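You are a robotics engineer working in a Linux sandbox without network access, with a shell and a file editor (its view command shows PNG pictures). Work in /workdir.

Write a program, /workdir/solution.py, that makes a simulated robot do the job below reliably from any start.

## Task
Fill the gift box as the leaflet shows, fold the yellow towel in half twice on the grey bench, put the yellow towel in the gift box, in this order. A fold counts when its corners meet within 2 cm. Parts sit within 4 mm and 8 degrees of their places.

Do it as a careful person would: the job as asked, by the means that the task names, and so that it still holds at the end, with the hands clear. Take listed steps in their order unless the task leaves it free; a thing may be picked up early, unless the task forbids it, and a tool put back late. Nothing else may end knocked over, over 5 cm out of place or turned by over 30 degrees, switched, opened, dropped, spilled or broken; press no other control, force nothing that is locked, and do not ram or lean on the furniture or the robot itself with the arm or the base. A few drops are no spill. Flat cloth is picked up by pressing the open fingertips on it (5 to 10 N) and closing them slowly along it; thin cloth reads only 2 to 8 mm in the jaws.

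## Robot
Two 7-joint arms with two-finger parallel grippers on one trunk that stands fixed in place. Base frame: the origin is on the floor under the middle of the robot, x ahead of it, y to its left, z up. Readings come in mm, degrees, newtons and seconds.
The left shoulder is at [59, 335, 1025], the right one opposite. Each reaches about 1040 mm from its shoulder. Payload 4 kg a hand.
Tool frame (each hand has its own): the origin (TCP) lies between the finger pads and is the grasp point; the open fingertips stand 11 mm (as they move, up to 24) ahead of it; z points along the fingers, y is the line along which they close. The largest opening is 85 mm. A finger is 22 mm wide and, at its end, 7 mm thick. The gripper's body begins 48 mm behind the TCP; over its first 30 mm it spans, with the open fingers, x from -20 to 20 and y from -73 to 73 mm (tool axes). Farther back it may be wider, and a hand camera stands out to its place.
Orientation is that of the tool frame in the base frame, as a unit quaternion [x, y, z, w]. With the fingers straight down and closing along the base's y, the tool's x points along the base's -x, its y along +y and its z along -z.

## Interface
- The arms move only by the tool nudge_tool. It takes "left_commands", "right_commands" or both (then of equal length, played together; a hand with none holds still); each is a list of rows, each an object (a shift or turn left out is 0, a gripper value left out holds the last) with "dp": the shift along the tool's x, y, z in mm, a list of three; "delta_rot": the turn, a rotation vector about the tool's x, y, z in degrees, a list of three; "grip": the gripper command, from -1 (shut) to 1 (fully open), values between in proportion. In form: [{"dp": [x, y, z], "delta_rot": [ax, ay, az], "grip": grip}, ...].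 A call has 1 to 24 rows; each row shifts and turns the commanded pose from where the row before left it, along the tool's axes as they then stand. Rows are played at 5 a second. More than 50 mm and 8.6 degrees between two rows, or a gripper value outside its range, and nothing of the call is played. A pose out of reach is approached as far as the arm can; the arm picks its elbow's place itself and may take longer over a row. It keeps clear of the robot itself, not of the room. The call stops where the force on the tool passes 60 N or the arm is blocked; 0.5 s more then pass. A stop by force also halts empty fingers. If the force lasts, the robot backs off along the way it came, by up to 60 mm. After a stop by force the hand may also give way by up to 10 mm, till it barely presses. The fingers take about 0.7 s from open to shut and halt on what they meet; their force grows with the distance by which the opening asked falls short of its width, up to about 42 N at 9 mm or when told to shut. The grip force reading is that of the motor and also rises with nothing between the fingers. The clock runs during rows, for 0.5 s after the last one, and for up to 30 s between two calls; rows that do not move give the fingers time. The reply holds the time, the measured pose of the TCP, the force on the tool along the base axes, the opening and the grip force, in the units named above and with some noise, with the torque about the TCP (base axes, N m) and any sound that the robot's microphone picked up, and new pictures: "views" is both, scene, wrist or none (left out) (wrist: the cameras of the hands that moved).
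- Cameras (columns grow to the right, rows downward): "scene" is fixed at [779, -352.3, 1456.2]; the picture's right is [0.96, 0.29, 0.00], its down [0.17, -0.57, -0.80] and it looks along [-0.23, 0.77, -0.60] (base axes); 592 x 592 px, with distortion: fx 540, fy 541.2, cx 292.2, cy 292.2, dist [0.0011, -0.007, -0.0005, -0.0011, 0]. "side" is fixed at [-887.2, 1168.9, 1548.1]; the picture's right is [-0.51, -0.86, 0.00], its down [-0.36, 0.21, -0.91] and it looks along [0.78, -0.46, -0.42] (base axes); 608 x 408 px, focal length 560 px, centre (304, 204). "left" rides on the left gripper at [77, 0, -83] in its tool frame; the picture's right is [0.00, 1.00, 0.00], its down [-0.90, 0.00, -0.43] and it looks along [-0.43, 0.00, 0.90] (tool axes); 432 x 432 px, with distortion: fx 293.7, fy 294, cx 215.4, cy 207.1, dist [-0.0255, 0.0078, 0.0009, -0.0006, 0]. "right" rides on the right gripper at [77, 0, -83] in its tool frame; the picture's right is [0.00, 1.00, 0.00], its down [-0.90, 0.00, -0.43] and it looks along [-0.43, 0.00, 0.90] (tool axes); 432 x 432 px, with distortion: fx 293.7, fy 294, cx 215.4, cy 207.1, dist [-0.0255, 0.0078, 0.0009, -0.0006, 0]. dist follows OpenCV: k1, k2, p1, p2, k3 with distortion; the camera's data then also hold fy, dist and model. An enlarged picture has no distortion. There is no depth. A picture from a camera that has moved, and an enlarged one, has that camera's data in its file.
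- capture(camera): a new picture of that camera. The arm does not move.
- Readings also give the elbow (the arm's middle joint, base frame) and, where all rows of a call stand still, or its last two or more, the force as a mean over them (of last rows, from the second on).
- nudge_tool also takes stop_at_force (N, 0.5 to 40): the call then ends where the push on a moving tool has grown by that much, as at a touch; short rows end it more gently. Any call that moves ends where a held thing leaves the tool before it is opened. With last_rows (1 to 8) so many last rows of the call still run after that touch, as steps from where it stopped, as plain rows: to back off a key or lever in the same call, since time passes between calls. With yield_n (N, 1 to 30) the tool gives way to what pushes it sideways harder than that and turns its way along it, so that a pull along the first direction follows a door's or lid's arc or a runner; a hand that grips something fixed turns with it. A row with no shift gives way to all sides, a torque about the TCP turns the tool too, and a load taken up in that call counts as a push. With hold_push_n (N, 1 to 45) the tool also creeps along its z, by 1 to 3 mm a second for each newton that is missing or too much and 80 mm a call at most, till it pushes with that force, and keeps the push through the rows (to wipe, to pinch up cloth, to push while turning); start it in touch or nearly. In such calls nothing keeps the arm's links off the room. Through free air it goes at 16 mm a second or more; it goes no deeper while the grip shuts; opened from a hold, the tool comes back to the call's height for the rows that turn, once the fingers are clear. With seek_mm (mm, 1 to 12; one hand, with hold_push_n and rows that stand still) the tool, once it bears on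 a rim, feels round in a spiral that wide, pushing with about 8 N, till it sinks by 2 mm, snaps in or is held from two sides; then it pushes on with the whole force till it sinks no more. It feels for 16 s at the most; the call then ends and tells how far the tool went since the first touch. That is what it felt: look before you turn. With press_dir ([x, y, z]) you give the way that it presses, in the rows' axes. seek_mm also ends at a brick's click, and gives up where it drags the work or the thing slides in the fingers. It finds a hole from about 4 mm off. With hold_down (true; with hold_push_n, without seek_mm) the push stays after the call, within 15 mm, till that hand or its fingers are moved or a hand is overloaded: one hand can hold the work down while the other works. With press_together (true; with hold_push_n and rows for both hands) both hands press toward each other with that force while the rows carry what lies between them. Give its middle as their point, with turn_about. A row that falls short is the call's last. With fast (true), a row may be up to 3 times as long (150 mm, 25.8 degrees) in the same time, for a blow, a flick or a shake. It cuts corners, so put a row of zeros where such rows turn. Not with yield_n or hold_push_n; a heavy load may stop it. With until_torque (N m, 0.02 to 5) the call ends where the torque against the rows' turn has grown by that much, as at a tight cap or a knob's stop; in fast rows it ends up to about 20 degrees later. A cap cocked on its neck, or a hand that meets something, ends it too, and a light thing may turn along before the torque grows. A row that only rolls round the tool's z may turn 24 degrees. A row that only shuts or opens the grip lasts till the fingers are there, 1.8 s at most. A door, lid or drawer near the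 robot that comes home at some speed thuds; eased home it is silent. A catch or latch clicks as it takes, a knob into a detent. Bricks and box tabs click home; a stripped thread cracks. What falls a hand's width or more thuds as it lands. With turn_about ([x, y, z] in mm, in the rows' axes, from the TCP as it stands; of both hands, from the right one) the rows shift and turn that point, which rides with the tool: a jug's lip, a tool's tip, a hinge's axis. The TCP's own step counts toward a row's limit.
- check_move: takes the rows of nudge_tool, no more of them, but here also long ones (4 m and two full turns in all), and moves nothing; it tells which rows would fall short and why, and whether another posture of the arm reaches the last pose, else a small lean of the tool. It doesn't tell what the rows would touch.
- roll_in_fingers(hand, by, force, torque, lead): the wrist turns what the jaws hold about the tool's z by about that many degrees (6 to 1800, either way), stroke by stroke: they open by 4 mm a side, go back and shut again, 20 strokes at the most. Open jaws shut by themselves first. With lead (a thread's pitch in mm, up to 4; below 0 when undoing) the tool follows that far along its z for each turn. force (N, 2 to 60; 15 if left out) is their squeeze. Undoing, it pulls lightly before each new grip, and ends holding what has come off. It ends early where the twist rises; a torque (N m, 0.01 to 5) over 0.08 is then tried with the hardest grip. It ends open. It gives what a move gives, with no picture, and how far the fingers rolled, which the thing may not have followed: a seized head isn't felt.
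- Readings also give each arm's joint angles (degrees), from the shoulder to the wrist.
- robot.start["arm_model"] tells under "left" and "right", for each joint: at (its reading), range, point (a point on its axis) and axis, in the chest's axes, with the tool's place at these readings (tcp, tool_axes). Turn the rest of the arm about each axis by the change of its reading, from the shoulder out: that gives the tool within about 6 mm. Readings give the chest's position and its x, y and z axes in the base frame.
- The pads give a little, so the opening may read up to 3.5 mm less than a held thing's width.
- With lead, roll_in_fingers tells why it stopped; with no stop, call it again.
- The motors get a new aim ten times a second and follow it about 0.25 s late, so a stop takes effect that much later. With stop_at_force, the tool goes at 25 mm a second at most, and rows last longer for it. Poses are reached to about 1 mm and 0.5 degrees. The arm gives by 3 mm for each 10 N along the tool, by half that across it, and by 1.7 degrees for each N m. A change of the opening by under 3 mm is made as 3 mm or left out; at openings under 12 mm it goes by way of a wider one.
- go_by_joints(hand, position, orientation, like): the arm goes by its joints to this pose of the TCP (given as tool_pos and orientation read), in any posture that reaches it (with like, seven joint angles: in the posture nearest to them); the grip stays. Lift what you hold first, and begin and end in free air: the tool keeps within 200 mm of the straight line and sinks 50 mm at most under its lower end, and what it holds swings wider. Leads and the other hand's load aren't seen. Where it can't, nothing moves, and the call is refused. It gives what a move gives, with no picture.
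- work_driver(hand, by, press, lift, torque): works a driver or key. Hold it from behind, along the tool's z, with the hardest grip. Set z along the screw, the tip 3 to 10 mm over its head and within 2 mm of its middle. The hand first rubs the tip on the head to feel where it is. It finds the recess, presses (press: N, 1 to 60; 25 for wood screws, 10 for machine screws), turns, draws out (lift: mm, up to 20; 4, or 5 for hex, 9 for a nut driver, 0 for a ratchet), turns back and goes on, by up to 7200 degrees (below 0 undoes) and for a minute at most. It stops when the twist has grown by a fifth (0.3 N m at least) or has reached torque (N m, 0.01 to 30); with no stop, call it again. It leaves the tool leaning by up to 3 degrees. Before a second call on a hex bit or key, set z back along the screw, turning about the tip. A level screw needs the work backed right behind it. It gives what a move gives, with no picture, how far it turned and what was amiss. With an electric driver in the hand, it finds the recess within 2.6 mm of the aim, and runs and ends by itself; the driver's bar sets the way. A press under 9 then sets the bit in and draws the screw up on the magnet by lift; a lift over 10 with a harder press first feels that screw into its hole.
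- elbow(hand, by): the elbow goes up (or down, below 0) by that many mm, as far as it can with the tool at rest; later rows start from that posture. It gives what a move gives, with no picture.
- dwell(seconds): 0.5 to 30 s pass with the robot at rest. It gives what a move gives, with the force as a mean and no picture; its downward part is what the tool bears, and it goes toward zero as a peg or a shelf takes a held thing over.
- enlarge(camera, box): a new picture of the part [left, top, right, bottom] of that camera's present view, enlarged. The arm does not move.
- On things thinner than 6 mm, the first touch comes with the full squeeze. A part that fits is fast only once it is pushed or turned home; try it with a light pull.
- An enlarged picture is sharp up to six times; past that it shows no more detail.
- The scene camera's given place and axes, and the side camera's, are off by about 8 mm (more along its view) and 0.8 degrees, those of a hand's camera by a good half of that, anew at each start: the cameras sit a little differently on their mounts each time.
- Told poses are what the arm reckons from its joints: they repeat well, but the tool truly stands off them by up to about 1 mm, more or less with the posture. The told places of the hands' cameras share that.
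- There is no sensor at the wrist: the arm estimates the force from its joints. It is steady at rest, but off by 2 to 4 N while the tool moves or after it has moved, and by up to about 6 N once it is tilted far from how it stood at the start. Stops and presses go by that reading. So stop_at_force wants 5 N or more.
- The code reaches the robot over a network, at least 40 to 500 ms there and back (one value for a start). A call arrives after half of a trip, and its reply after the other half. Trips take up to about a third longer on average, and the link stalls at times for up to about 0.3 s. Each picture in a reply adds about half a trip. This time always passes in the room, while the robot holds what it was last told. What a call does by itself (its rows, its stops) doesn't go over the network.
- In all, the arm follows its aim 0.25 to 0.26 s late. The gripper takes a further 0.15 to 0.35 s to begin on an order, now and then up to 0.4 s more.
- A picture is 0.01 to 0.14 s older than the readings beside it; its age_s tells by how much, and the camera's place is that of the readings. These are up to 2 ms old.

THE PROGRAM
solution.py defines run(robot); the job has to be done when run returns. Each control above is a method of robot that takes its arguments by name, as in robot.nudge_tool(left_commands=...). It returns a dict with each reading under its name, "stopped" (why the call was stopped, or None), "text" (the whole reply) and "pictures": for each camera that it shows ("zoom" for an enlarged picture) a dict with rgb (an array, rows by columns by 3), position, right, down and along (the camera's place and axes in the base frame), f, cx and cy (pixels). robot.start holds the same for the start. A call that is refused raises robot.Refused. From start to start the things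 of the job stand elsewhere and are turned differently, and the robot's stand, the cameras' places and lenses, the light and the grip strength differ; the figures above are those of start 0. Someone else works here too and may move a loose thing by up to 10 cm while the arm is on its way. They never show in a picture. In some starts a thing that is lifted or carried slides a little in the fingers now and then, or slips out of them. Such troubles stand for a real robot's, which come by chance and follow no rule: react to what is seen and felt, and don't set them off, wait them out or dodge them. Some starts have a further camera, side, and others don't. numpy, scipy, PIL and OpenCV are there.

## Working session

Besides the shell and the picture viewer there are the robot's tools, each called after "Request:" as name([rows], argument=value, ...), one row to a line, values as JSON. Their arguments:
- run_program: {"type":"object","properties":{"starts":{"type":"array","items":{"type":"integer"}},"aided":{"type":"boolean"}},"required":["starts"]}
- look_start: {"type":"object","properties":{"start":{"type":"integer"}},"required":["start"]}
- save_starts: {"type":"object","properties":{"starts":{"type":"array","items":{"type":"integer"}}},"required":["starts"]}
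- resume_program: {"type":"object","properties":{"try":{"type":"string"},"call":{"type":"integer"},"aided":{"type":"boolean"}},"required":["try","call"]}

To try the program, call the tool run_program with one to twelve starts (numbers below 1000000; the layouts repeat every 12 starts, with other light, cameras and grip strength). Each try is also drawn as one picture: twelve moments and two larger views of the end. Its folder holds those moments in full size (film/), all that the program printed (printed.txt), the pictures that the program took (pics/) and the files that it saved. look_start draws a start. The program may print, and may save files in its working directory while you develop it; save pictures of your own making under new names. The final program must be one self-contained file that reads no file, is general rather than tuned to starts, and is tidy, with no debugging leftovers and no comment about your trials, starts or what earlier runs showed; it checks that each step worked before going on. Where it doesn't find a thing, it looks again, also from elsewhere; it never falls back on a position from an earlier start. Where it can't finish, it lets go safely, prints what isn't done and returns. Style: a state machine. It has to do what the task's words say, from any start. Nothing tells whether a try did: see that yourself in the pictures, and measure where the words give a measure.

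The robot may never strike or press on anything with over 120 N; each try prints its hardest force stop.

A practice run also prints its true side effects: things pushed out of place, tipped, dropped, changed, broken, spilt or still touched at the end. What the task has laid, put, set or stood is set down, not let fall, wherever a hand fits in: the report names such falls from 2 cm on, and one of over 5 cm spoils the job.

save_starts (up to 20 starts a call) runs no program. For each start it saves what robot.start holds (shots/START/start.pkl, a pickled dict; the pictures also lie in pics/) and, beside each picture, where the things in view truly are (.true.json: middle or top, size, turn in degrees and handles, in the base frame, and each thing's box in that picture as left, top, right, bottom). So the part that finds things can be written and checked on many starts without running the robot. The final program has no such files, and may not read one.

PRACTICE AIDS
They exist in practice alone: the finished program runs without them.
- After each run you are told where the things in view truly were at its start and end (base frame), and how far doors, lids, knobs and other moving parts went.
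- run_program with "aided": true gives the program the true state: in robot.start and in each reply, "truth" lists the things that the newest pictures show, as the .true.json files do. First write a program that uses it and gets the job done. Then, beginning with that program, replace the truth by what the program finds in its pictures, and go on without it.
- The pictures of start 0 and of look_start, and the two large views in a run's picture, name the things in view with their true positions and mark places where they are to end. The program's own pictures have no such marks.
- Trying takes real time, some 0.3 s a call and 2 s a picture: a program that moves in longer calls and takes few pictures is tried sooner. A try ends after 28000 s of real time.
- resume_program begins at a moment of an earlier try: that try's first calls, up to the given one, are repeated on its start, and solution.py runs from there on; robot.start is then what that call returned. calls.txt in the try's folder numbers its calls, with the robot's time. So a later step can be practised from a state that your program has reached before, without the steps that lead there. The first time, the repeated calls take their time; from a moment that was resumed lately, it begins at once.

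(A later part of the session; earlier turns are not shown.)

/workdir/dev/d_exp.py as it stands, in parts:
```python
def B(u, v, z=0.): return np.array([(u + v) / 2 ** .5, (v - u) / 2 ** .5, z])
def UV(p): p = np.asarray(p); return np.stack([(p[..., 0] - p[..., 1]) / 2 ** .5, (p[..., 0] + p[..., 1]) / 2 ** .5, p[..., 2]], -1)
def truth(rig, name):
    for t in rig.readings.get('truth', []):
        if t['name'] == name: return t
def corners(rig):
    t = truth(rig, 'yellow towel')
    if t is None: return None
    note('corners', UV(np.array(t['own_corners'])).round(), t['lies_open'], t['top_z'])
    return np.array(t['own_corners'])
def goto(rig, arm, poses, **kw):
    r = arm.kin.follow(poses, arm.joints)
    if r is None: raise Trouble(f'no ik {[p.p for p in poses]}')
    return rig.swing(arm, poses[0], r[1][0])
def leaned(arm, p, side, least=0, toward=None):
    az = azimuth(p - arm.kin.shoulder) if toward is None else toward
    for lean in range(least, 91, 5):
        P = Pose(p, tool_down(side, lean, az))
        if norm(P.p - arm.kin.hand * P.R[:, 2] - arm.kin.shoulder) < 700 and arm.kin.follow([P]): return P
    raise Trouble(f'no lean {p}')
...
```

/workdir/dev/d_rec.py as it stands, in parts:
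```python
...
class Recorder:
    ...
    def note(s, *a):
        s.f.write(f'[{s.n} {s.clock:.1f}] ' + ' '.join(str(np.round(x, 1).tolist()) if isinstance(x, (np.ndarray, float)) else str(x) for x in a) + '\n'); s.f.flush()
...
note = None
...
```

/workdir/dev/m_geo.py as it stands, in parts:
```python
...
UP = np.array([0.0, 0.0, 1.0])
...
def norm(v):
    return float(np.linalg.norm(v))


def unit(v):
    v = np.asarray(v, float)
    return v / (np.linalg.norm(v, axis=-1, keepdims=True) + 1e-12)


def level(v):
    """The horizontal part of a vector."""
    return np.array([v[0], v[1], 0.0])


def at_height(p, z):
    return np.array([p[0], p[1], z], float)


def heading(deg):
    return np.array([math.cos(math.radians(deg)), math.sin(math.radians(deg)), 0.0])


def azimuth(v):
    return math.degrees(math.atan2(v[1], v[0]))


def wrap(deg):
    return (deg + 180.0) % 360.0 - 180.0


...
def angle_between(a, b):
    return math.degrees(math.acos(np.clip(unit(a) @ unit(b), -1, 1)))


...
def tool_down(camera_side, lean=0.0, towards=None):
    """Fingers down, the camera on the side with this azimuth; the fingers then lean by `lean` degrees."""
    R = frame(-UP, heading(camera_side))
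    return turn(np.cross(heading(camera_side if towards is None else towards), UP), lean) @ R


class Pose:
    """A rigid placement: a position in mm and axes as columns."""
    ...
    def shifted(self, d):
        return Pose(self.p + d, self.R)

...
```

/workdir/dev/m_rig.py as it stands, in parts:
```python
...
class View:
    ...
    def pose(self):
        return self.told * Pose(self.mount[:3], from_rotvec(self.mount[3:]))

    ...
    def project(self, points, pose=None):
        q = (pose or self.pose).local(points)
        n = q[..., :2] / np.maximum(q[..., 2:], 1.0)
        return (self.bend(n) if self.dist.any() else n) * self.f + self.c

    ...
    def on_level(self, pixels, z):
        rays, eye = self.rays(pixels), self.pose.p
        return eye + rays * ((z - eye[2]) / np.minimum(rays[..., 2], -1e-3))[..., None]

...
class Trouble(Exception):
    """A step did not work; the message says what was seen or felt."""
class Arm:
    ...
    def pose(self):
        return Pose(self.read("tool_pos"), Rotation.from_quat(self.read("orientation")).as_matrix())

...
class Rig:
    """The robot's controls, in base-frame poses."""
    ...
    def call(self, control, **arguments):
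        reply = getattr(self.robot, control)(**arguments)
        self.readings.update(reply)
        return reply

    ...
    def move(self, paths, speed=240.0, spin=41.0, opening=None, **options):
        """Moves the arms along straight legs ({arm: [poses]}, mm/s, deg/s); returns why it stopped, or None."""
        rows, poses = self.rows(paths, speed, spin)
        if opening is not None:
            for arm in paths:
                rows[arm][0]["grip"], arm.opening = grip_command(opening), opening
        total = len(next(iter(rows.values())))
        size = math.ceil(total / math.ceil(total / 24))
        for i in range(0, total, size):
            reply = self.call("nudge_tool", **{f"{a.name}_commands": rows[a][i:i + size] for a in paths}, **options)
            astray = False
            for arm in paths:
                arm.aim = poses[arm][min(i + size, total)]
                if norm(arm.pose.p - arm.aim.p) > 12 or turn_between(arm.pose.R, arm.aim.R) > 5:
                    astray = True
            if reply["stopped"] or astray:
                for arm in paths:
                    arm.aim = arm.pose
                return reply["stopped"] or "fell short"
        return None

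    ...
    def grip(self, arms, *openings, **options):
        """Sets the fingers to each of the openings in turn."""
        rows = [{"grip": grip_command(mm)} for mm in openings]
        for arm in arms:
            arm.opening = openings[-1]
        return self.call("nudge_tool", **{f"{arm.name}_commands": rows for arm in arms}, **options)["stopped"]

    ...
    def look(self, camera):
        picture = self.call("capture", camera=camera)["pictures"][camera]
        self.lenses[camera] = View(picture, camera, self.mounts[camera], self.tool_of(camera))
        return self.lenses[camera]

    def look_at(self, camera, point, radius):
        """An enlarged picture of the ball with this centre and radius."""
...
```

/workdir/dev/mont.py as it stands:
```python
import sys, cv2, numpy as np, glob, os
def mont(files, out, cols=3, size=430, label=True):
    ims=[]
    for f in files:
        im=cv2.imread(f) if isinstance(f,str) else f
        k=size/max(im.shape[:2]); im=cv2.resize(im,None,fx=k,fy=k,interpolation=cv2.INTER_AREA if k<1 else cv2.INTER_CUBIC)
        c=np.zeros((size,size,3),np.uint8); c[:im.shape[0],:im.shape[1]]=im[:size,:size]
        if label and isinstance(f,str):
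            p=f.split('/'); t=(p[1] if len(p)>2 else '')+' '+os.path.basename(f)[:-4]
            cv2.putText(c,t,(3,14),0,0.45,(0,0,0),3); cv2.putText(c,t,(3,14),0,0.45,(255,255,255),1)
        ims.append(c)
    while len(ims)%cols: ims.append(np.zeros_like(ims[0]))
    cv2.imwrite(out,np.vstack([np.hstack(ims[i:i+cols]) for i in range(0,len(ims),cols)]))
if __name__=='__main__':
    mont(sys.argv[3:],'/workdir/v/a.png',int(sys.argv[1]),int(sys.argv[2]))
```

```bash
cd /workdir; ls runs/005_start0; cat runs/005_start0/log.txt; grep -hv '  \. ' runs/005_start{1,3,9,10,11}/log.txt
```

```text
calls.txt
film
film.png
log.pkl
log.txt
pics
printed.txt
solution.py
[0 0.0] corners [[42.0, 622.0, 744.0], [38.0, 728.0, 742.0], [-21.0, 834.0, 756.0], [46.0, 667.0, 800.0]] 0.2 819.0
[1 5.8]   . go_by  l[569.8, 590.8, 940.1] w85.1 F[0.1, 1.4, 0.6] J[-27, 40, 0, 67, 0, 72, -41]   (5s)
[2 6.9]   . nudge  l[570.0, 590.8, 800.2] w39.5 F[0.0, -0.4, 0.5] J[-27, 50, 1, 77, -1, 54, -40]   (3s)
[3 7.7]   . nudge  l[569.8, 590.4, 773.3] w39.5 F[0.2, 0.0, 1.4] J[-27, 52, 1, 78, -1, 50, -40]   (3s)
[4 8.6]   . nudge {'hold_push_n': 7, 'press_dir': [0.0, 0.0, 0.9999999999989999]} l[570.0, 590.1, 771.3] w40.0 F[-0.7, 0.4, 5.7] J[-27, 52, 1, 78, -1, 50, -40]   (4s)
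[5 15.4]   . nudge {'hold_push_n': 7, 'press_dir': [0.0, 0.0, 0.9999999999989999]} l[570.7, 590.0, 772.6] w6.4 F[0.9, 0.9, 7.5] J[-27, 52, 1, 78, -1, 50, -40]   (27s)
[5 15.4] pinched 6.4 [1.2, -0.1, 32.6]
[6 18.5]   . nudge  l[502.2, 346.6, 1147.1] w5.9 F[0.5, 0.8, 1.0] J[-4, 11, -2, 77, 0, 83, -68]   (12s)
[7 18.5]   . enlar {'camera': 'scene', 'box': [99, 110, 410, 421]}    (2s)
[7 18.5] corners [[97.0, 660.0, 743.0], [63.0, 595.0, 1000.0], [107.0, 614.0, 1141.0], [141.0, 634.0, 747.0]] 0.1 1145.0
[8 22.8]   . nudge  l[454.2, 667.7, 781.7] w4.5 F[1.9, -1.0, 17.0] J[-35, 46, 8, 91, -8, 44, -50]   (17s)
[9 30.1]   . go_by  r[445.1, 403.0, 1020.3] w85.1 F[0.0, -3.5, -0.7] J[62, 53, 0, 37, 0, 55, 0]   (29s)
[10 30.1]   . captu {'camera': 'right'}    (2s)
[11 30.1]   . enlar {'camera': 'scene', 'box': [147, 184, 395, 433]}    (2s)
[11 30.1] corners [[53.0, 684.0, 743.0], [-88.0, 763.0, 742.0], [-161.0, 803.0, 774.0], [98.0, 643.0, 743.0]] 0.4 783.0
[12 31.9]   . nudge  r[520.7, 401.4, 803.7] w40.0 F[0.3, -3.6, 0.8] J[44, 73, -23, 41, -4, 34, 41]   (6s)
[13 31.9]   . captu {'camera': 'right'}    (1s)
[14 32.7]   . nudge  r[521.1, 400.9, 774.6] w40.0 F[-0.5, -2.1, 1.4] J[44, 76, -23, 41, -4, 32, 42]   (4s)
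[15 33.6]   . nudge {'hold_push_n': 7, 'press_dir': [-0.6427876096853619, -6.502286210482459e-19, 0.7660444431186606]} r[521.3, 400.9, 774.1] w40.0 F[-0.7, -2.0, 3.9] J[44, 76, -23, 41, -4, 32, 42]   (4s)
[16 41.2]   . nudge {'hold_push_n': 7, 'press_dir': [-0.6427876096853619, -6.502286210482459e-19, 0.7660444431186606]} r[523.0, 402.7, 774.0] w7.6 F[0.3, -1.8, 7.5] J[44, 76, -24, 40, -4, 32, 43]   (39s)
[16 41.2] pinched 7.6 [2.1, 2.0, 34.0]
[17 41.2]   . captu {'camera': 'right'}    (2s)
[18 44.9]   . nudge  l[523.0, 609.5, 1076.2] w3.9 F[-1.3, -0.4, 0.0] J[-38, 34, -15, 55, 9, 92, 26] r[343.6, 434.0, 1068.5] w3.6 F[0.8, -0.5, -1.3] J[68, 47, -4, 44, 4, 50, 4]   (16s)
[19 44.9]   . enlar {'camera': 'scene', 'box': [121, 78, 388, 345]}    (2s)
[19 44.9] corners [[1.0, 561.0, 901.0], [-44.0, 758.0, 935.0], [-51.0, 809.0, 1069.0], [-29.0, 556.0, 939.0]] 0.3 1076.0
[19 44.9] gap 284.8 [-1.3, -0.4, 0.0] [0.8, -0.5, -1.3]
[20 45.9]   . nudge  l[531.2, 615.4, 1080.5] w3.9 F[-0.5, 0.4, 0.8] J[-38, 35, -15, 52, 8, 93, 26] r[347.0, 431.7, 1080.5] w3.6 F[-0.9, -1.0, -2.5] J[68, 46, -4, 44, 4, 50, 4]   (3s)
[20 45.9] S 260 [-0.5, 0.4, 0.8] [-0.9, -1.0, -2.5]
[21 46.6]   . nudge  l[537.5, 621.9, 1080.5] w3.9 F[-0.4, -1.0, 0.7] J[-38, 37, -15, 50, 8, 95, 27] r[347.0, 431.7, 1080.3] w3.6 F[-1.0, -0.7, -2.6] J[68, 46, -4, 44, 4, 50, 4]   (3s)
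[21 46.6] S 270 [-0.4, -1.0, 0.7] [-1.0, -0.7, -2.6]
[22 47.4]   . nudge  l[544.7, 629.0, 1080.1] w3.9 F[-1.1, -0.4, 1.3] J[-38, 38, -14, 46, 8, 96, 27] r[347.0, 431.7, 1080.2] w3.6 F[-0.6, -0.4, -2.7] J[68, 46, -4, 44, 4, 50, 4]   (3s)
[22 47.4] S 280 [-1.1, -0.4, 1.3] [-0.6, -0.4, -2.7]
[23 47.4]   . enlar {'camera': 'scene', 'box': [121, 78, 388, 345]}    (2s)
[23 47.4] corners [[-7.0, 546.0, 890.0], [-64.0, 772.0, 945.0], [-49.0, 837.0, 1073.0], [-32.0, 556.0, 949.0]] 0.2 1080.0
[24 51.8]   . nudge  l[694.2, 479.9, 777.4] w3.9 F[-0.6, -0.2, 1.1] J[-18, 62, -12, 55, 11, 64, 8] r[495.4, 285.3, 780.4] w3.6 F[-1.4, -1.0, 4.7] J[52, 62, -5, 57, 6, 41, 17]   (20s)
[25 51.8]   . enlar {'camera': 'scene', 'box': [147, 184, 395, 433]}    (2s)
[25 51.8] corners [[83.0, 521.0, 743.0], [74.0, 767.0, 743.0], [162.0, 838.0, 770.0], [74.0, 552.0, 745.0]] 0.3 789.0
[26 54.8]   . nudge  l[693.8, 480.3, 777.4] w40.0 F[0.5, 0.1, 0.1] J[-18, 62, -12, 55, 11, 64, 8] r[495.9, 285.4, 783.5] w39.5 F[0.1, -1.9, -0.7] J[52, 62, -5, 57, 6, 41, 17]   (11s)
[27 56.0]   . nudge  l[693.6, 480.2, 877.4] w40.0 F[0.4, 0.9, -0.4] J[-18, 56, -12, 49, 10, 76, 9] r[495.3, 283.0, 875.2] w39.5 F[-0.8, -1.7, -2.0] J[52, 56, -6, 52, 6, 52, 17]   (3s)
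[28 56.0]   . enlar {'camera': 'scene', 'box': [147, 184, 395, 433]}    (2s)
[28 56.0] corners [[71.0, 516.0, 743.0], [79.0, 758.0, 743.0], [161.0, 837.0, 761.0], [60.0, 547.0, 745.0]] 0.3 779.0
[28 56.0] sides [32.3, 242.0, 114.4, 307.2]
[28 56.0] real 230.1
[0 0.0] corners [[122.0, 589.0, 743.0], [124.0, 699.0, 743.0], [78.0, 801.0, 753.0], [115.0, 641.0, 808.0]] 0.2 815.0
[5 16.8] pinched 7.5 [3.0, 0.3, 36.1]
[7 20.0] corners [[141.0, 595.0, 761.0], [71.0, 590.0, 975.0], [107.0, 619.0, 1142.0], [25.0, 614.0, 916.0]] 0.1 1147.0
[11 33.2] corners [[119.0, 597.0, 744.0], [-66.0, 822.0, 744.0], [-167.0, 810.0, 777.0], [-36.0, 637.0, 743.0]] 0.3 800.0
[16 46.1] pinched 7.2 [-0.6, 2.9, 34.0]
[19 51.0] corners [[-2.0, 542.0, 812.0], [-83.0, 844.0, 882.0], [-45.0, 814.0, 1045.0], [-77.0, 561.0, 932.0]] 0.2 1064.0
[19 51.0] gap 279.1 [-5.3, -7.1, 0.2] [7.8, 8.6, -0.1]
[20 53.3] S 260 [0.3, 0.2, -0.5] [1.6, 2.0, -0.3]
[21 54.4] S 270 [-0.8, -1.3, -0.5] [1.5, 2.1, -0.3]
[22 55.4] S 280 [-1.8, -0.5, -0.4] [1.6, 1.9, -0.4]
[23 55.4] corners [[-30.0, 515.0, 816.0], [-61.0, 864.0, 895.0], [-46.0, 849.0, 1063.0], [-91.0, 548.0, 941.0]] 0.2 1081.0
[25 61.2] corners [[0.0, 475.0, 752.0], [-7.0, 860.0, 743.0], [164.0, 851.0, 760.0], [54.0, 488.0, 752.0]] 0.6 777.0
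[28 65.7] corners [[-6.0, 474.0, 752.0], [-8.0, 860.0, 743.0], [182.0, 844.0, 745.0], [43.0, 476.0, 741.0]] 0.7 783.0
[28 65.7] sides [50.1, 386.2, 190.9, 393.0]
[28 65.7] real 295.5
[0 0.0] corners [[42.0, 618.0, 743.0], [57.0, 725.0, 743.0], [8.0, 839.0, 743.0], [-32.0, 586.0, 743.0]] 0.3 808.0
[5 12.8] pinched 7.3 [1.8, 0.1, 32.9]
[7 16.7] corners [[139.0, 510.0, 748.0], [121.0, 549.0, 899.0], [103.0, 622.0, 1118.0], [152.0, 616.0, 858.0]] 0.1 1132.0
[11 29.3] corners [[98.0, 553.0, 743.0], [-8.0, 696.0, 764.0], [-161.0, 808.0, 761.0], [16.0, 684.0, 754.0]] 0.4 780.0
[16 37.1] pinched 7.5 [3.8, 0.6, 32.4]
[19 41.0] corners [[-35.0, 515.0, 869.0], [-62.0, 575.0, 1050.0], [-49.0, 799.0, 1031.0], [-78.0, 632.0, 845.0]] 0.2 1076.0
[19 41.0] gap 251.5 [-16.6, -20.2, 0.9] [15.5, 21.8, -3.1]
[20 42.7] S 260 [-7.8, -8.7, -1.2] [7.8, 11.8, -0.1]
[21 42.7] corners [[-33.0, 501.0, 882.0], [-63.0, 571.0, 1062.0], [-54.0, 786.0, 1049.0], [-90.0, 623.0, 855.0]] 0.2 1088.0
[23 47.3] corners [[23.0, 531.0, 743.0], [148.0, 572.0, 764.0], [161.0, 800.0, 747.0], [-58.0, 636.0, 743.0]] 0.4 789.0
[26 51.1] corners [[79.0, 508.0, 575.0], [154.0, 539.0, 766.0], [118.0, 780.0, 743.0], [-82.0, 550.0, 743.0]] 0.4 776.0
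[26 51.1] sides [236.7, 207.5, 244.9, 304.7]
[26 51.1] real 222.9
[0 0.0] corners [[100.0, 615.0, 743.0], [112.0, 721.0, 743.0], [54.0, 831.0, 743.0], [44.0, 576.0, 743.0]] 0.3 806.0
[5 17.7] pinched 4.3 [1.9, -0.2, 31.1]
[7 21.1] corners [[175.0, 552.0, 743.0], [142.0, 651.0, 851.0], [54.0, 619.0, 1033.0], [19.0, 657.0, 884.0]] 0.1 1133.0
[11 34.4] corners [[130.0, 528.0, 743.0], [69.0, 693.0, 743.0], [-103.0, 733.0, 743.0], [-82.0, 631.0, 743.0]] 0.4 788.0
[16 52.2] pinched 6.0 [2.8, 1.9, 27.7]
[19 56.5] corners [[-32.0, 524.0, 792.0], [-27.0, 798.0, 778.0], [-137.0, 793.0, 963.0], [-65.0, 553.0, 1045.0]] 0.2 1065.0
[19 56.5] gap 264.1 [-0.1, -0.5, -2.5] [-0.2, -0.5, -2.5]
[20 58.3] S 260 [-1.6, -2.3, -1.4] [-0.6, -1.2, -2.2]
[21 59.4] S 270 [-1.5, -1.5, -2.3] [-0.5, -1.0, -2.2]
[22 60.4] S 280 [-2.4, -2.5, -2.1] [0.2, 0.6, -1.4]
[23 60.4] corners [[-40.0, 548.0, 791.0], [-18.0, 827.0, 780.0], [-129.0, 781.0, 965.0], [-64.0, 554.0, 1045.0]] 0.1 1065.0
[25 65.4] corners [[-50.0, 569.0, 743.0], [-75.0, 799.0, 743.0], [47.0, 767.0, 764.0], [139.0, 544.0, 748.0]] 0.7 780.0
[28 70.0] corners [[-50.0, 569.0, 743.0], [-75.0, 799.0, 743.0], [47.0, 761.0, 749.0], [153.0, 531.0, 757.0]] 0.7 775.0
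[28 70.0] sides [207.7, 231.1, 127.6, 253.5]
[28 70.0] real 282.6
[0 0.0] corners [[-30.0, 607.0, 743.0], [-8.0, 713.0, 743.0], [-57.0, 827.0, 743.0], [-74.0, 684.0, 803.0]] 0.2 815.0
[5 15.6] pinched 8.4 [2.5, 0.3, 31.7]
[7 18.9] corners [[74.0, 501.0, 743.0], [87.0, 607.0, 901.0], [100.0, 618.0, 1114.0], [128.0, 694.0, 881.0]] 0.1 1132.0
[11 31.3] corners [[50.0, 470.0, 697.0], [-3.0, 641.0, 748.0], [-173.0, 795.0, 744.0], [40.0, 677.0, 743.0]] 0.4 782.0
[16 39.1] pinched 3.6 [0.0, 2.0, 36.6]
[19 43.9] corners [[-54.0, 513.0, 847.0], [-86.0, 668.0, 845.0], [-62.0, 815.0, 1039.0], [-74.0, 641.0, 838.0]] 0.1 1063.0
[19 43.9] gap 244.6 [-6.2, -6.0, -1.3] [5.4, 3.8, -0.1]
[20 45.4] S 260 [-14.3, -13.4, -3.0] [9.5, 12.1, 0.3]
[21 45.4] corners [[-54.0, 512.0, 853.0], [-69.0, 669.0, 856.0], [-59.0, 825.0, 1042.0], [-78.0, 651.0, 849.0]] 0.1 1068.0
[23 50.4] corners [[-21.0, 508.0, 743.0], [-36.0, 664.0, 743.0], [148.0, 820.0, 752.0], [-52.0, 650.0, 744.0]] 0.4 774.0
[26 55.2] corners [[-18.0, 503.0, 744.0], [-44.0, 659.0, 743.0], [153.0, 839.0, 745.0], [-58.0, 643.0, 744.0]] 0.5 770.0
[26 55.2] sides [145.5, 157.6, 267.3, 288.2]
[26 55.2] real 222.4
[0 0.0] corners [[130.0, 699.0, 743.0], [101.0, 808.0, 743.0], [13.0, 885.0, 743.0], [96.0, 663.0, 743.0]] 0.3 807.0
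[5 14.2] pinched 7.8 [1.7, 0.8, 33.4]
[7 17.7] corners [[120.0, 524.0, 743.0], [96.0, 584.0, 896.0], [101.0, 623.0, 1116.0], [129.0, 665.0, 870.0]] 0.1 1135.0
[11 29.6] corners [[95.0, 547.0, 743.0], [1.0, 624.0, 753.0], [-173.0, 799.0, 743.0], [3.0, 690.0, 743.0]] 0.3 779.0
[16 36.8] pinched 7.0 [2.8, 2.5, 37.9]
[19 40.7] corners [[-57.0, 496.0, 876.0], [-57.0, 551.0, 1030.0], [-69.0, 805.0, 1021.0], [-91.0, 583.0, 971.0]] 0.2 1061.0
[19 40.7] gap 254.3 [-7.5, -7.2, -0.3] [6.6, 6.3, -5.3]
[20 42.1] S 260 [-0.7, -0.4, 0.0] [-2.8, -0.3, -3.6]
[21 43.0] S 270 [-0.5, 0.6, 0.7] [-0.1, -1.4, -4.5]
[22 43.9] S 280 [-0.3, 0.4, -0.2] [-0.7, -1.5, -5.2]
[23 43.9] corners [[-43.0, 484.0, 885.0], [-59.0, 542.0, 1040.0], [-105.0, 581.0, 850.0], [-103.0, 535.0, 971.0]] 0.1 1069.0
[25 48.4] corners [[139.0, 478.0, 620.0], [148.0, 533.0, 752.0], [-51.0, 569.0, 743.0], [76.0, 503.0, 752.0]] 0.3 785.0
[28 53.1] corners [[150.0, 474.0, 613.0], [141.0, 524.0, 759.0], [-57.0, 576.0, 743.0], [71.0, 491.0, 748.0]] 0.3 794.0
[28 53.1] sides [157.4, 154.7, 204.6, 153.1]
[28 53.1] real 233.9
```

```bash
cd /workdir; python3 dev/mont.py 6 260 $(for s in 0 1 3 9 10 11; do ls runs/005_start$s/pics/*.png | tail -n +5 | sed -n '1p;2p;4p;5p;6p;$p'; done)
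```

```text
(no output)
```

View /workdir/v/a.png

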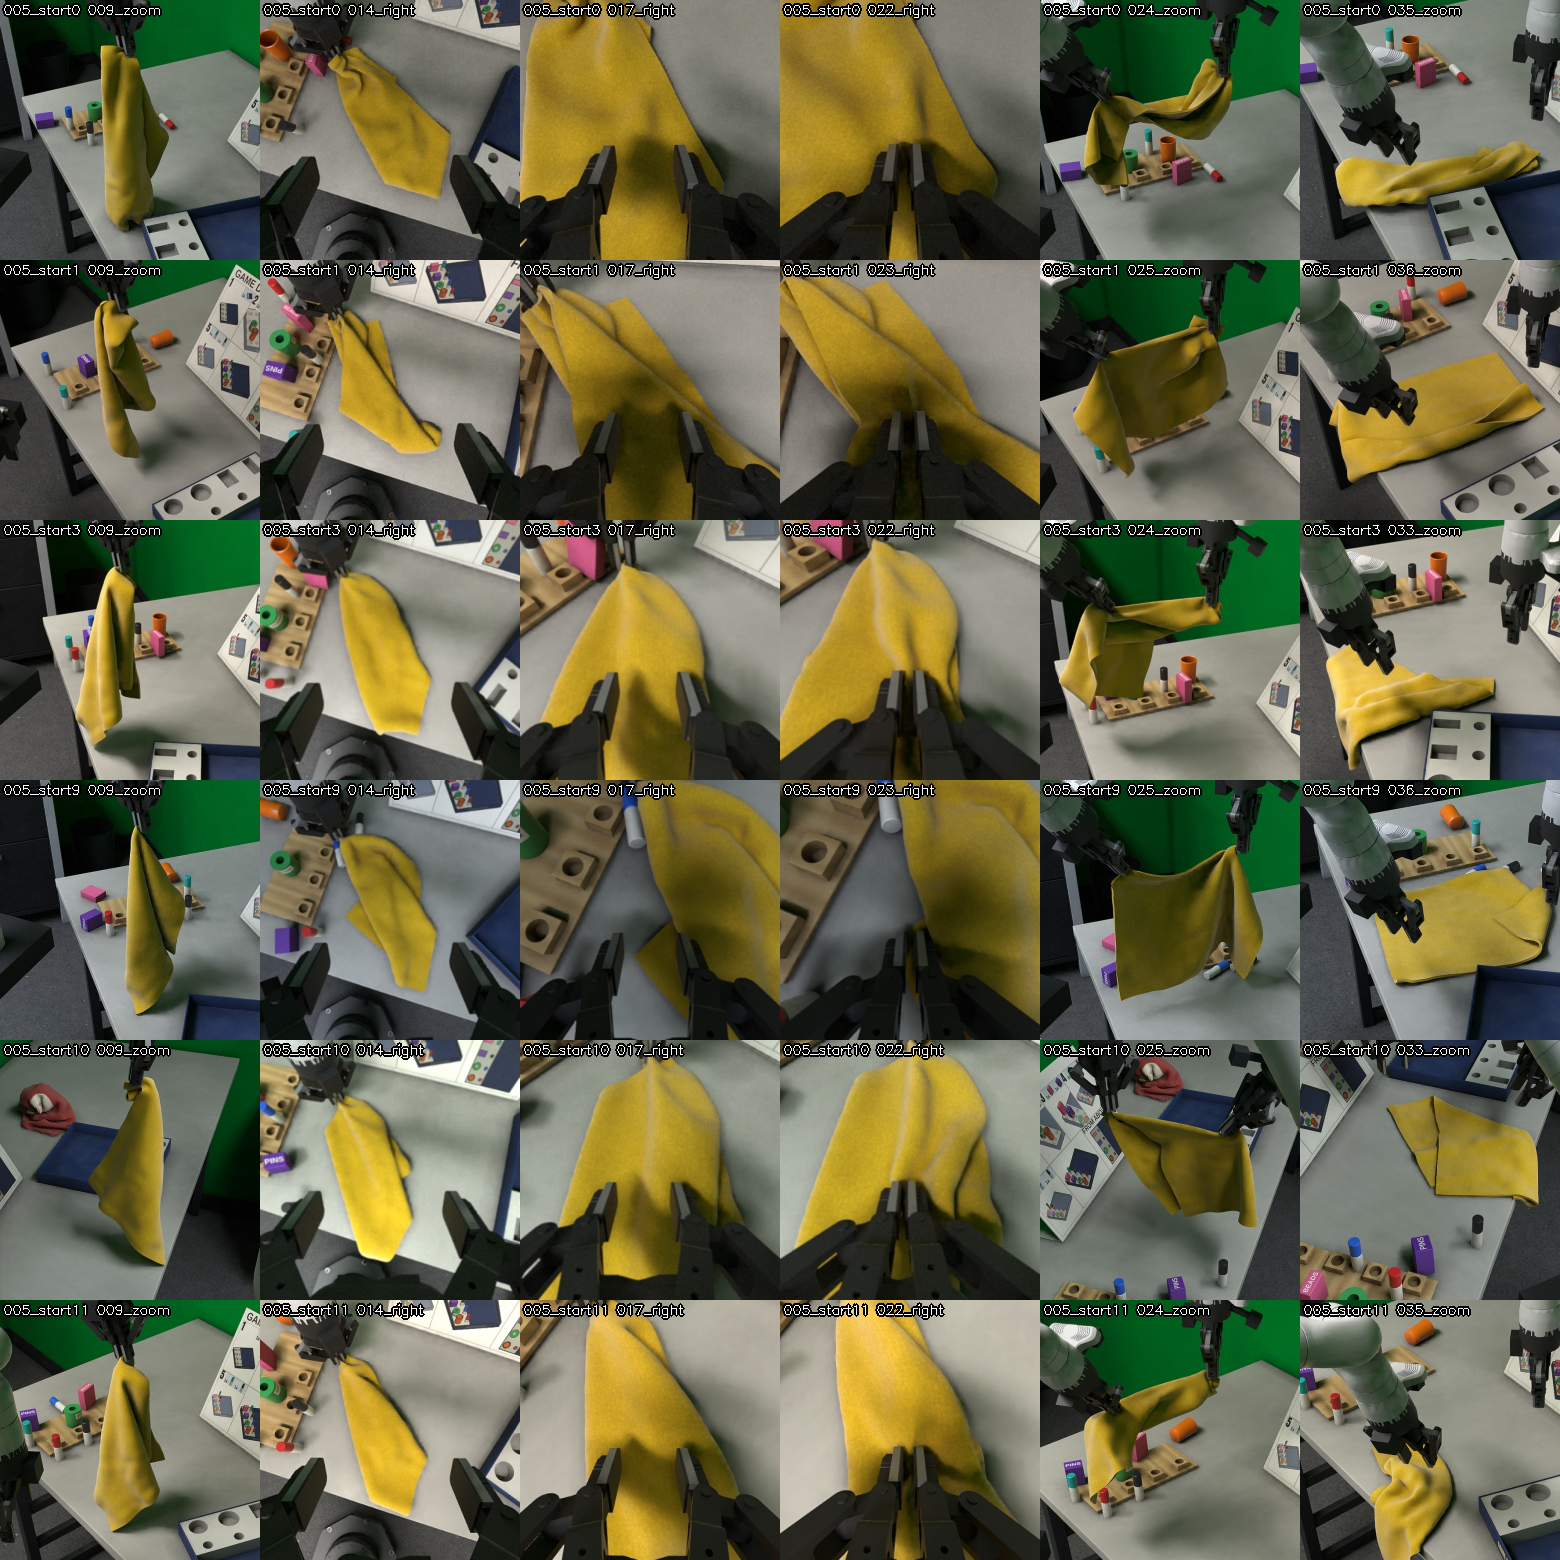

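```bash
cd /workdir/dev
cat > m_out.py <<'EOF'


def towel_mask(view):
    rgb = cv2.GaussianBlur(view.rgb, (0, 0), 0.8).astype(np.float32)
    total = rgb.sum(axis=2) + 20
    spread = (rgb.max(axis=2) - rgb.min(axis=2)) / total
    grey = rgb[(spread < 0.07) & (total > 200)]
    if len(grey) > 500:
        rgb *= np.median(grey, axis=0).mean() / np.median(grey, axis=0)
    r, g, b = np.moveaxis(rgb, 2, 0)
    yellow = (g - b) / total * (g > 0.62 * r) * (r > 0.95 * g)
    labels, n = ndimage.label(cv2.morphologyEx((yellow > 0.17).astype(np.uint8), cv2.MORPH_OPEN, np.ones((3, 3))))
    if n == 0:
        return None
    best = 1 + np.argmax(ndimage.sum(yellow > 0.24, labels, np.arange(1, n + 1)))
    return ndimage.binary_fill_holes(labels == best)


def resample(points, step):
    closed = np.vstack([points, points[:1]])
    s = np.concatenate([[0], np.cumsum(np.linalg.norm(np.diff(closed, axis=0), axis=1))])
    t = np.arange(0, s[-1], step)
    return np.column_stack([np.interp(t, s, closed[:, i]) for i in range(points.shape[1])])


def outline(view, z):
    mask = towel_mask(view)
    contour = max(cv2.findContours(mask.astype(np.uint8), cv2.RETR_EXTERNAL, cv2.CHAIN_APPROX_NONE)[0], key=len)[:, 0]
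    points = view.on_level(ndimage.gaussian_filter1d(contour.astype(float), 1.2, axis=0, mode="wrap"), z)
    if cv2.contourArea(points[:, :2].astype(np.float32), oriented=True) < 0:
        points = points[::-1]
    return resample(points, 2.0)


class Tip:
    """A convex corner of an outline, with the two edges that leave it."""

    def __init__(self, ring, i):
        self.edges, self.runs, self.paths, middles, self.bend = [], [], [], [], 0.0
        for way in (1, -1):
            path = ring[(i + way * np.arange(min(170, len(ring) // 2))) % len(ring)]
            near = path[3:17]
            d = np.linalg.svd(near - near.mean(axis=0))[2][0]
            d = d * np.sign(d @ (near[-1] - near[0]))
            self.bend = max(self.bend, np.abs((near - near.mean(axis=0)) @ np.cross(UP, d)).max())
            n = 17
            while n < len(path):
                chord = unit(path[n] - path[3])
                if np.abs((path[3:n] - path[3]) @ np.cross(UP, chord)).max() > 2.0 + 0.05 * n:
                    break
                n += 1
            self.edges.append(d), self.runs.append(2.0 * max(n - 3, 10)), self.paths.append(path), middles.append(near.mean(axis=0))
        self.angle = angle_between(*self.edges)
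        t = np.linalg.lstsq(np.column_stack([self.edges[0], -self.edges[1]]), middles[1] - middles[0], rcond=None)[0]
        self.p = middles[0] + t[0] * self.edges[0]
        self.blunt = norm(self.p - ring[i])
        self.inward = unit(self.edges[0] + self.edges[1])
        self.flaw = abs(self.angle - 90) / 12 + max(0, self.blunt - 2.5) / 2 + max(0, self.bend - 0.8) / 1.0


def tips(ring):
    ahead, behind = unit(np.roll(ring, -8, axis=0) - ring), unit(ring - np.roll(ring, 8, axis=0))
    bend = np.degrees(np.arctan2(np.cross(behind, ahead)[:, 2], (behind * ahead).sum(axis=1)))
    peaks = np.flatnonzero((bend == ndimage.maximum_filter1d(bend, 13, mode="wrap")) & (bend > 45))
    return [Tip(ring, i) for i in peaks]
EOF
cat > e4.py <<'EOF'

def sketch(view, ring, ts, name, marks=()):
    im = view.rgb[:, :, ::-1].copy()
    cv2.polylines(im, [view.project(ring).astype(np.int32)], True, (255, 0, 0), 1)
    for t in ts:
        p = view.project(t.p).astype(int)
        cv2.circle(im, tuple(p), 3, (0, 0, 255), -1)
        cv2.putText(im, f'{t.angle:.0f}/{t.flaw:.1f}', tuple(p + 4), 0, .45, (255, 255, 255), 1)
    for m in marks: cv2.circle(im, tuple(view.project(m).astype(int)), 5, (0, 255, 0), 1)
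    cv2.imwrite(name + '.png', im)
def press_close(rig, arms, push=7, steps=1):
    for arm in arms:
        o = arm.opening
        rig.grip([arm], *np.linspace(o, 0, steps + 1)[1:], hold_push_n=push, press_dir=(arm.aim.R.T @ -UP).tolist())
        arm.aim = arm.pose
        note('pinched', arm.name, arm.width, arm.pose.p[2])
def tip_z(P):
    return 740 + 24 * -P.R[2, 2] + 11 * abs(P.R[2, 0]) + 4
def pinch2(rig, arm, P, opening=40, steps=1):
    P = Pose(at_height(P.p, tip_z(P)) - level(P.R[:, 2]) * 18, P.R)
    r = rig.move({arm: [P.shifted(UP * 70), P.shifted(UP * 3)]}, opening=opening)
    if r: raise Trouble(r)
    rig.call('nudge_tool', **{arm.name + '_commands': [{}, {}, {}]}, hold_push_n=7, press_dir=(arm.aim.R.T @ -UP).tolist())
    press_close(rig, [arm], steps=steps)
def release(rig, arms, opening=45):
    rig.grip(arms, opening)
    rig.move({a: [a.aim.shifted(UP * 70)] for a in arms})
class Cloth:
    def __init__(s, rig):
        s.rig, s.L, s.R, s.n = rig, rig.left, rig.right, 0
        b = UV(np.array(truth(rig, 'gift box')['centre'])); s.u0, s.v0 = b[0] - 345, 700
    def W(s, u, v, z=0.): return B(s.u0 + u, s.v0 + v, z)
    def survey(s, far=False):
        P = Pose(s.W(0, 0, 1130) - heading(20) * 80, tool_down(20, 25))
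        if far: goto(s.rig, s.L, [P]); s.rig.grip([s.L], 85)
        else: s.rig.move({s.L: [P]}, opening=85)
        s.view = s.rig.look('left'); s.C = corners(s.rig)
        s.ring = outline(s.view, 744); s.tips = tips(s.ring); s.n += 1
        sketch(s.view, s.ring, s.tips, f's{s.n}', s.C)
        note('tips', [(UV(t.p)[:2].round().tolist(), round(t.angle), round(t.flaw, 1), t.runs) for t in s.tips])
    def left_pinch(s, g, ridge, opening=40):
        az = azimuth(g - s.L.kin.shoulder); side = azimuth(ridge)
        side = min((side, side + 180), key=lambda a: abs(wrap(a - az - 20)))
        P = leaned(s.L, at_height(g, 850), side, 0, az).shifted(-UP * 80)
        pinch2(s.rig, s.L, P, opening)
    def kite(s):
        rig, L = s.rig, s.L
        top = leaned(L, s.W(110, -90, 1190), 70, 10)
        rig.move({L: [L.aim.shifted(UP * 250), top]})
        v = rig.look_at('scene', top.p - UP * 200, 260); C = corners(rig)
        drop = top.p[2] - C[:, 2].min(); note('drop', drop)
        d = unit(B(-1, 1))
        a = s.W(125, -115, 740 + drop + 5); end = Pose(at_height(a + d * (drop - 5), 775), tool_down(97))
        rig.move({L: [Pose(a, top.R), end]}, speed=170)
        return drop
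    def right_pinch(s, g, inward, first):
        R = s.R; az = azimuth(g - R.kin.shoulder)
        side = az + np.clip(wrap(azimuth(inward) - az), -30, 30)
        P = leaned(R, at_height(g, 850), side, 20, side).shifted(-UP * 80)
        if first: goto(s.rig, R, [P.shifted(UP * 150), P])
        pinch2(s.rig, R, P)
    def lay(s, r_end, l_end, back, depth, lside, rside):
        rig, L, R = s.rig, s.L, s.R
        def pair(off, z): return leaned(L, at_height(l_end + back * off, z), lside, 0), leaned(R, at_height(r_end + back * off, z), rside, 20)
        hi = 765 + depth
        a, b = pair(depth * 0.6, hi + 40)
        rig.move({L: [L.aim.shifted(UP * 120), a], R: [R.aim.shifted(UP * 120), b]}, speed=200)
        rig.look_at('scene', (a.p + b.p) / 2 - UP * 130, 280); corners(rig); note('F', L.force, R.force)
        way = [pair(depth + 15, hi + 15), pair(depth - 5, hi - 15), pair(15, 785), pair(0, 778)]
        rig.move({L: [w[0] for w in way], R: [w[1] for w in way]}, speed=170)
        note('widths', L.width, R.width)
def run(robot):
    rig = Rig(robot); c = Cloth(rig); L, R = c.L, c.R
    c.survey(True)
    t = min(c.tips, key=lambda t: np.linalg.norm(c.C[[0, 2], :2] - t.p[:2], axis=1).min() + t.flaw * 5)
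    c.left_pinch(t.p + t.inward * 15, t.inward, 36)
    drop = c.kite()
    held = L.aim.p
    release(rig, [L]); c.survey()
    T = max(c.tips, key=lambda t: norm(level(t.p - held)) - 10 * t.flaw)
    H = min(c.tips, key=lambda t: norm(level(t.p - held)))
    if norm(T.p - H.p) < 370:
        c.left_pinch(T.p + T.inward * 20, T.inward); c.kite(); held = L.aim.p
        release(rig, [L]); c.survey()
        T = max(c.tips, key=lambda t: norm(level(t.p - held)) - 10 * t.flaw)
        H = min(c.tips, key=lambda t: norm(level(t.p - held)))
    k = int(np.argmax(T.runs)); a = min(T.runs[k] - 12, 110)
    q = T.paths[k][int(a / 2)]; n = unit(np.cross(UP, T.edges[k])); n *= np.sign(n @ T.inward)
    g = q + n * 14
    c.right_pinch(g, unit(H.p - g), True)
    gl = H.p + H.inward * 22
    c.left_pinch(gl, H.inward)
    S = norm(level(gl - g)) - 4; note('a', a, 'S', S)
    d = unit(B(-1, 1)); mid = c.W(5, 15)
    c.lay(mid - d * S / 2, mid + d * S / 2, unit(B(-1, -1)), 220, azimuth(L.aim.R[:, 0]), 75)
    release(rig, [R]); rig.move({R: [leaned(R, c.W(60, -230, 1000), 65, 20)]})
    v = rig.look('right'); C = corners(rig); ring = outline(v, 744); ts = tips(ring); sketch(v, ring, ts, 'sr', C)
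    D = min(ts, key=lambda t: norm(level(t.p - c.W(-150, -150))) + 10 * t.flaw)
    g = D.p + D.inward * 20
    c.right_pinch(g, D.inward, False)
    c.lay(c.W(-135, -135), c.W(-135, 132), unit(B(1, 0)), 275, azimuth(L.aim.R[:, 0]), 65)
    release(rig, [L, R]); rig.move({R: [leaned(R, c.W(100, -400, 1050), 65, 20)]})
    c.survey()
    note('sides', np.linalg.norm(c.C - np.roll(c.C, 1, 0), axis=1))
EOF
./mk m_out.py e4.py
```

```text
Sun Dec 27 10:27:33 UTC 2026
```

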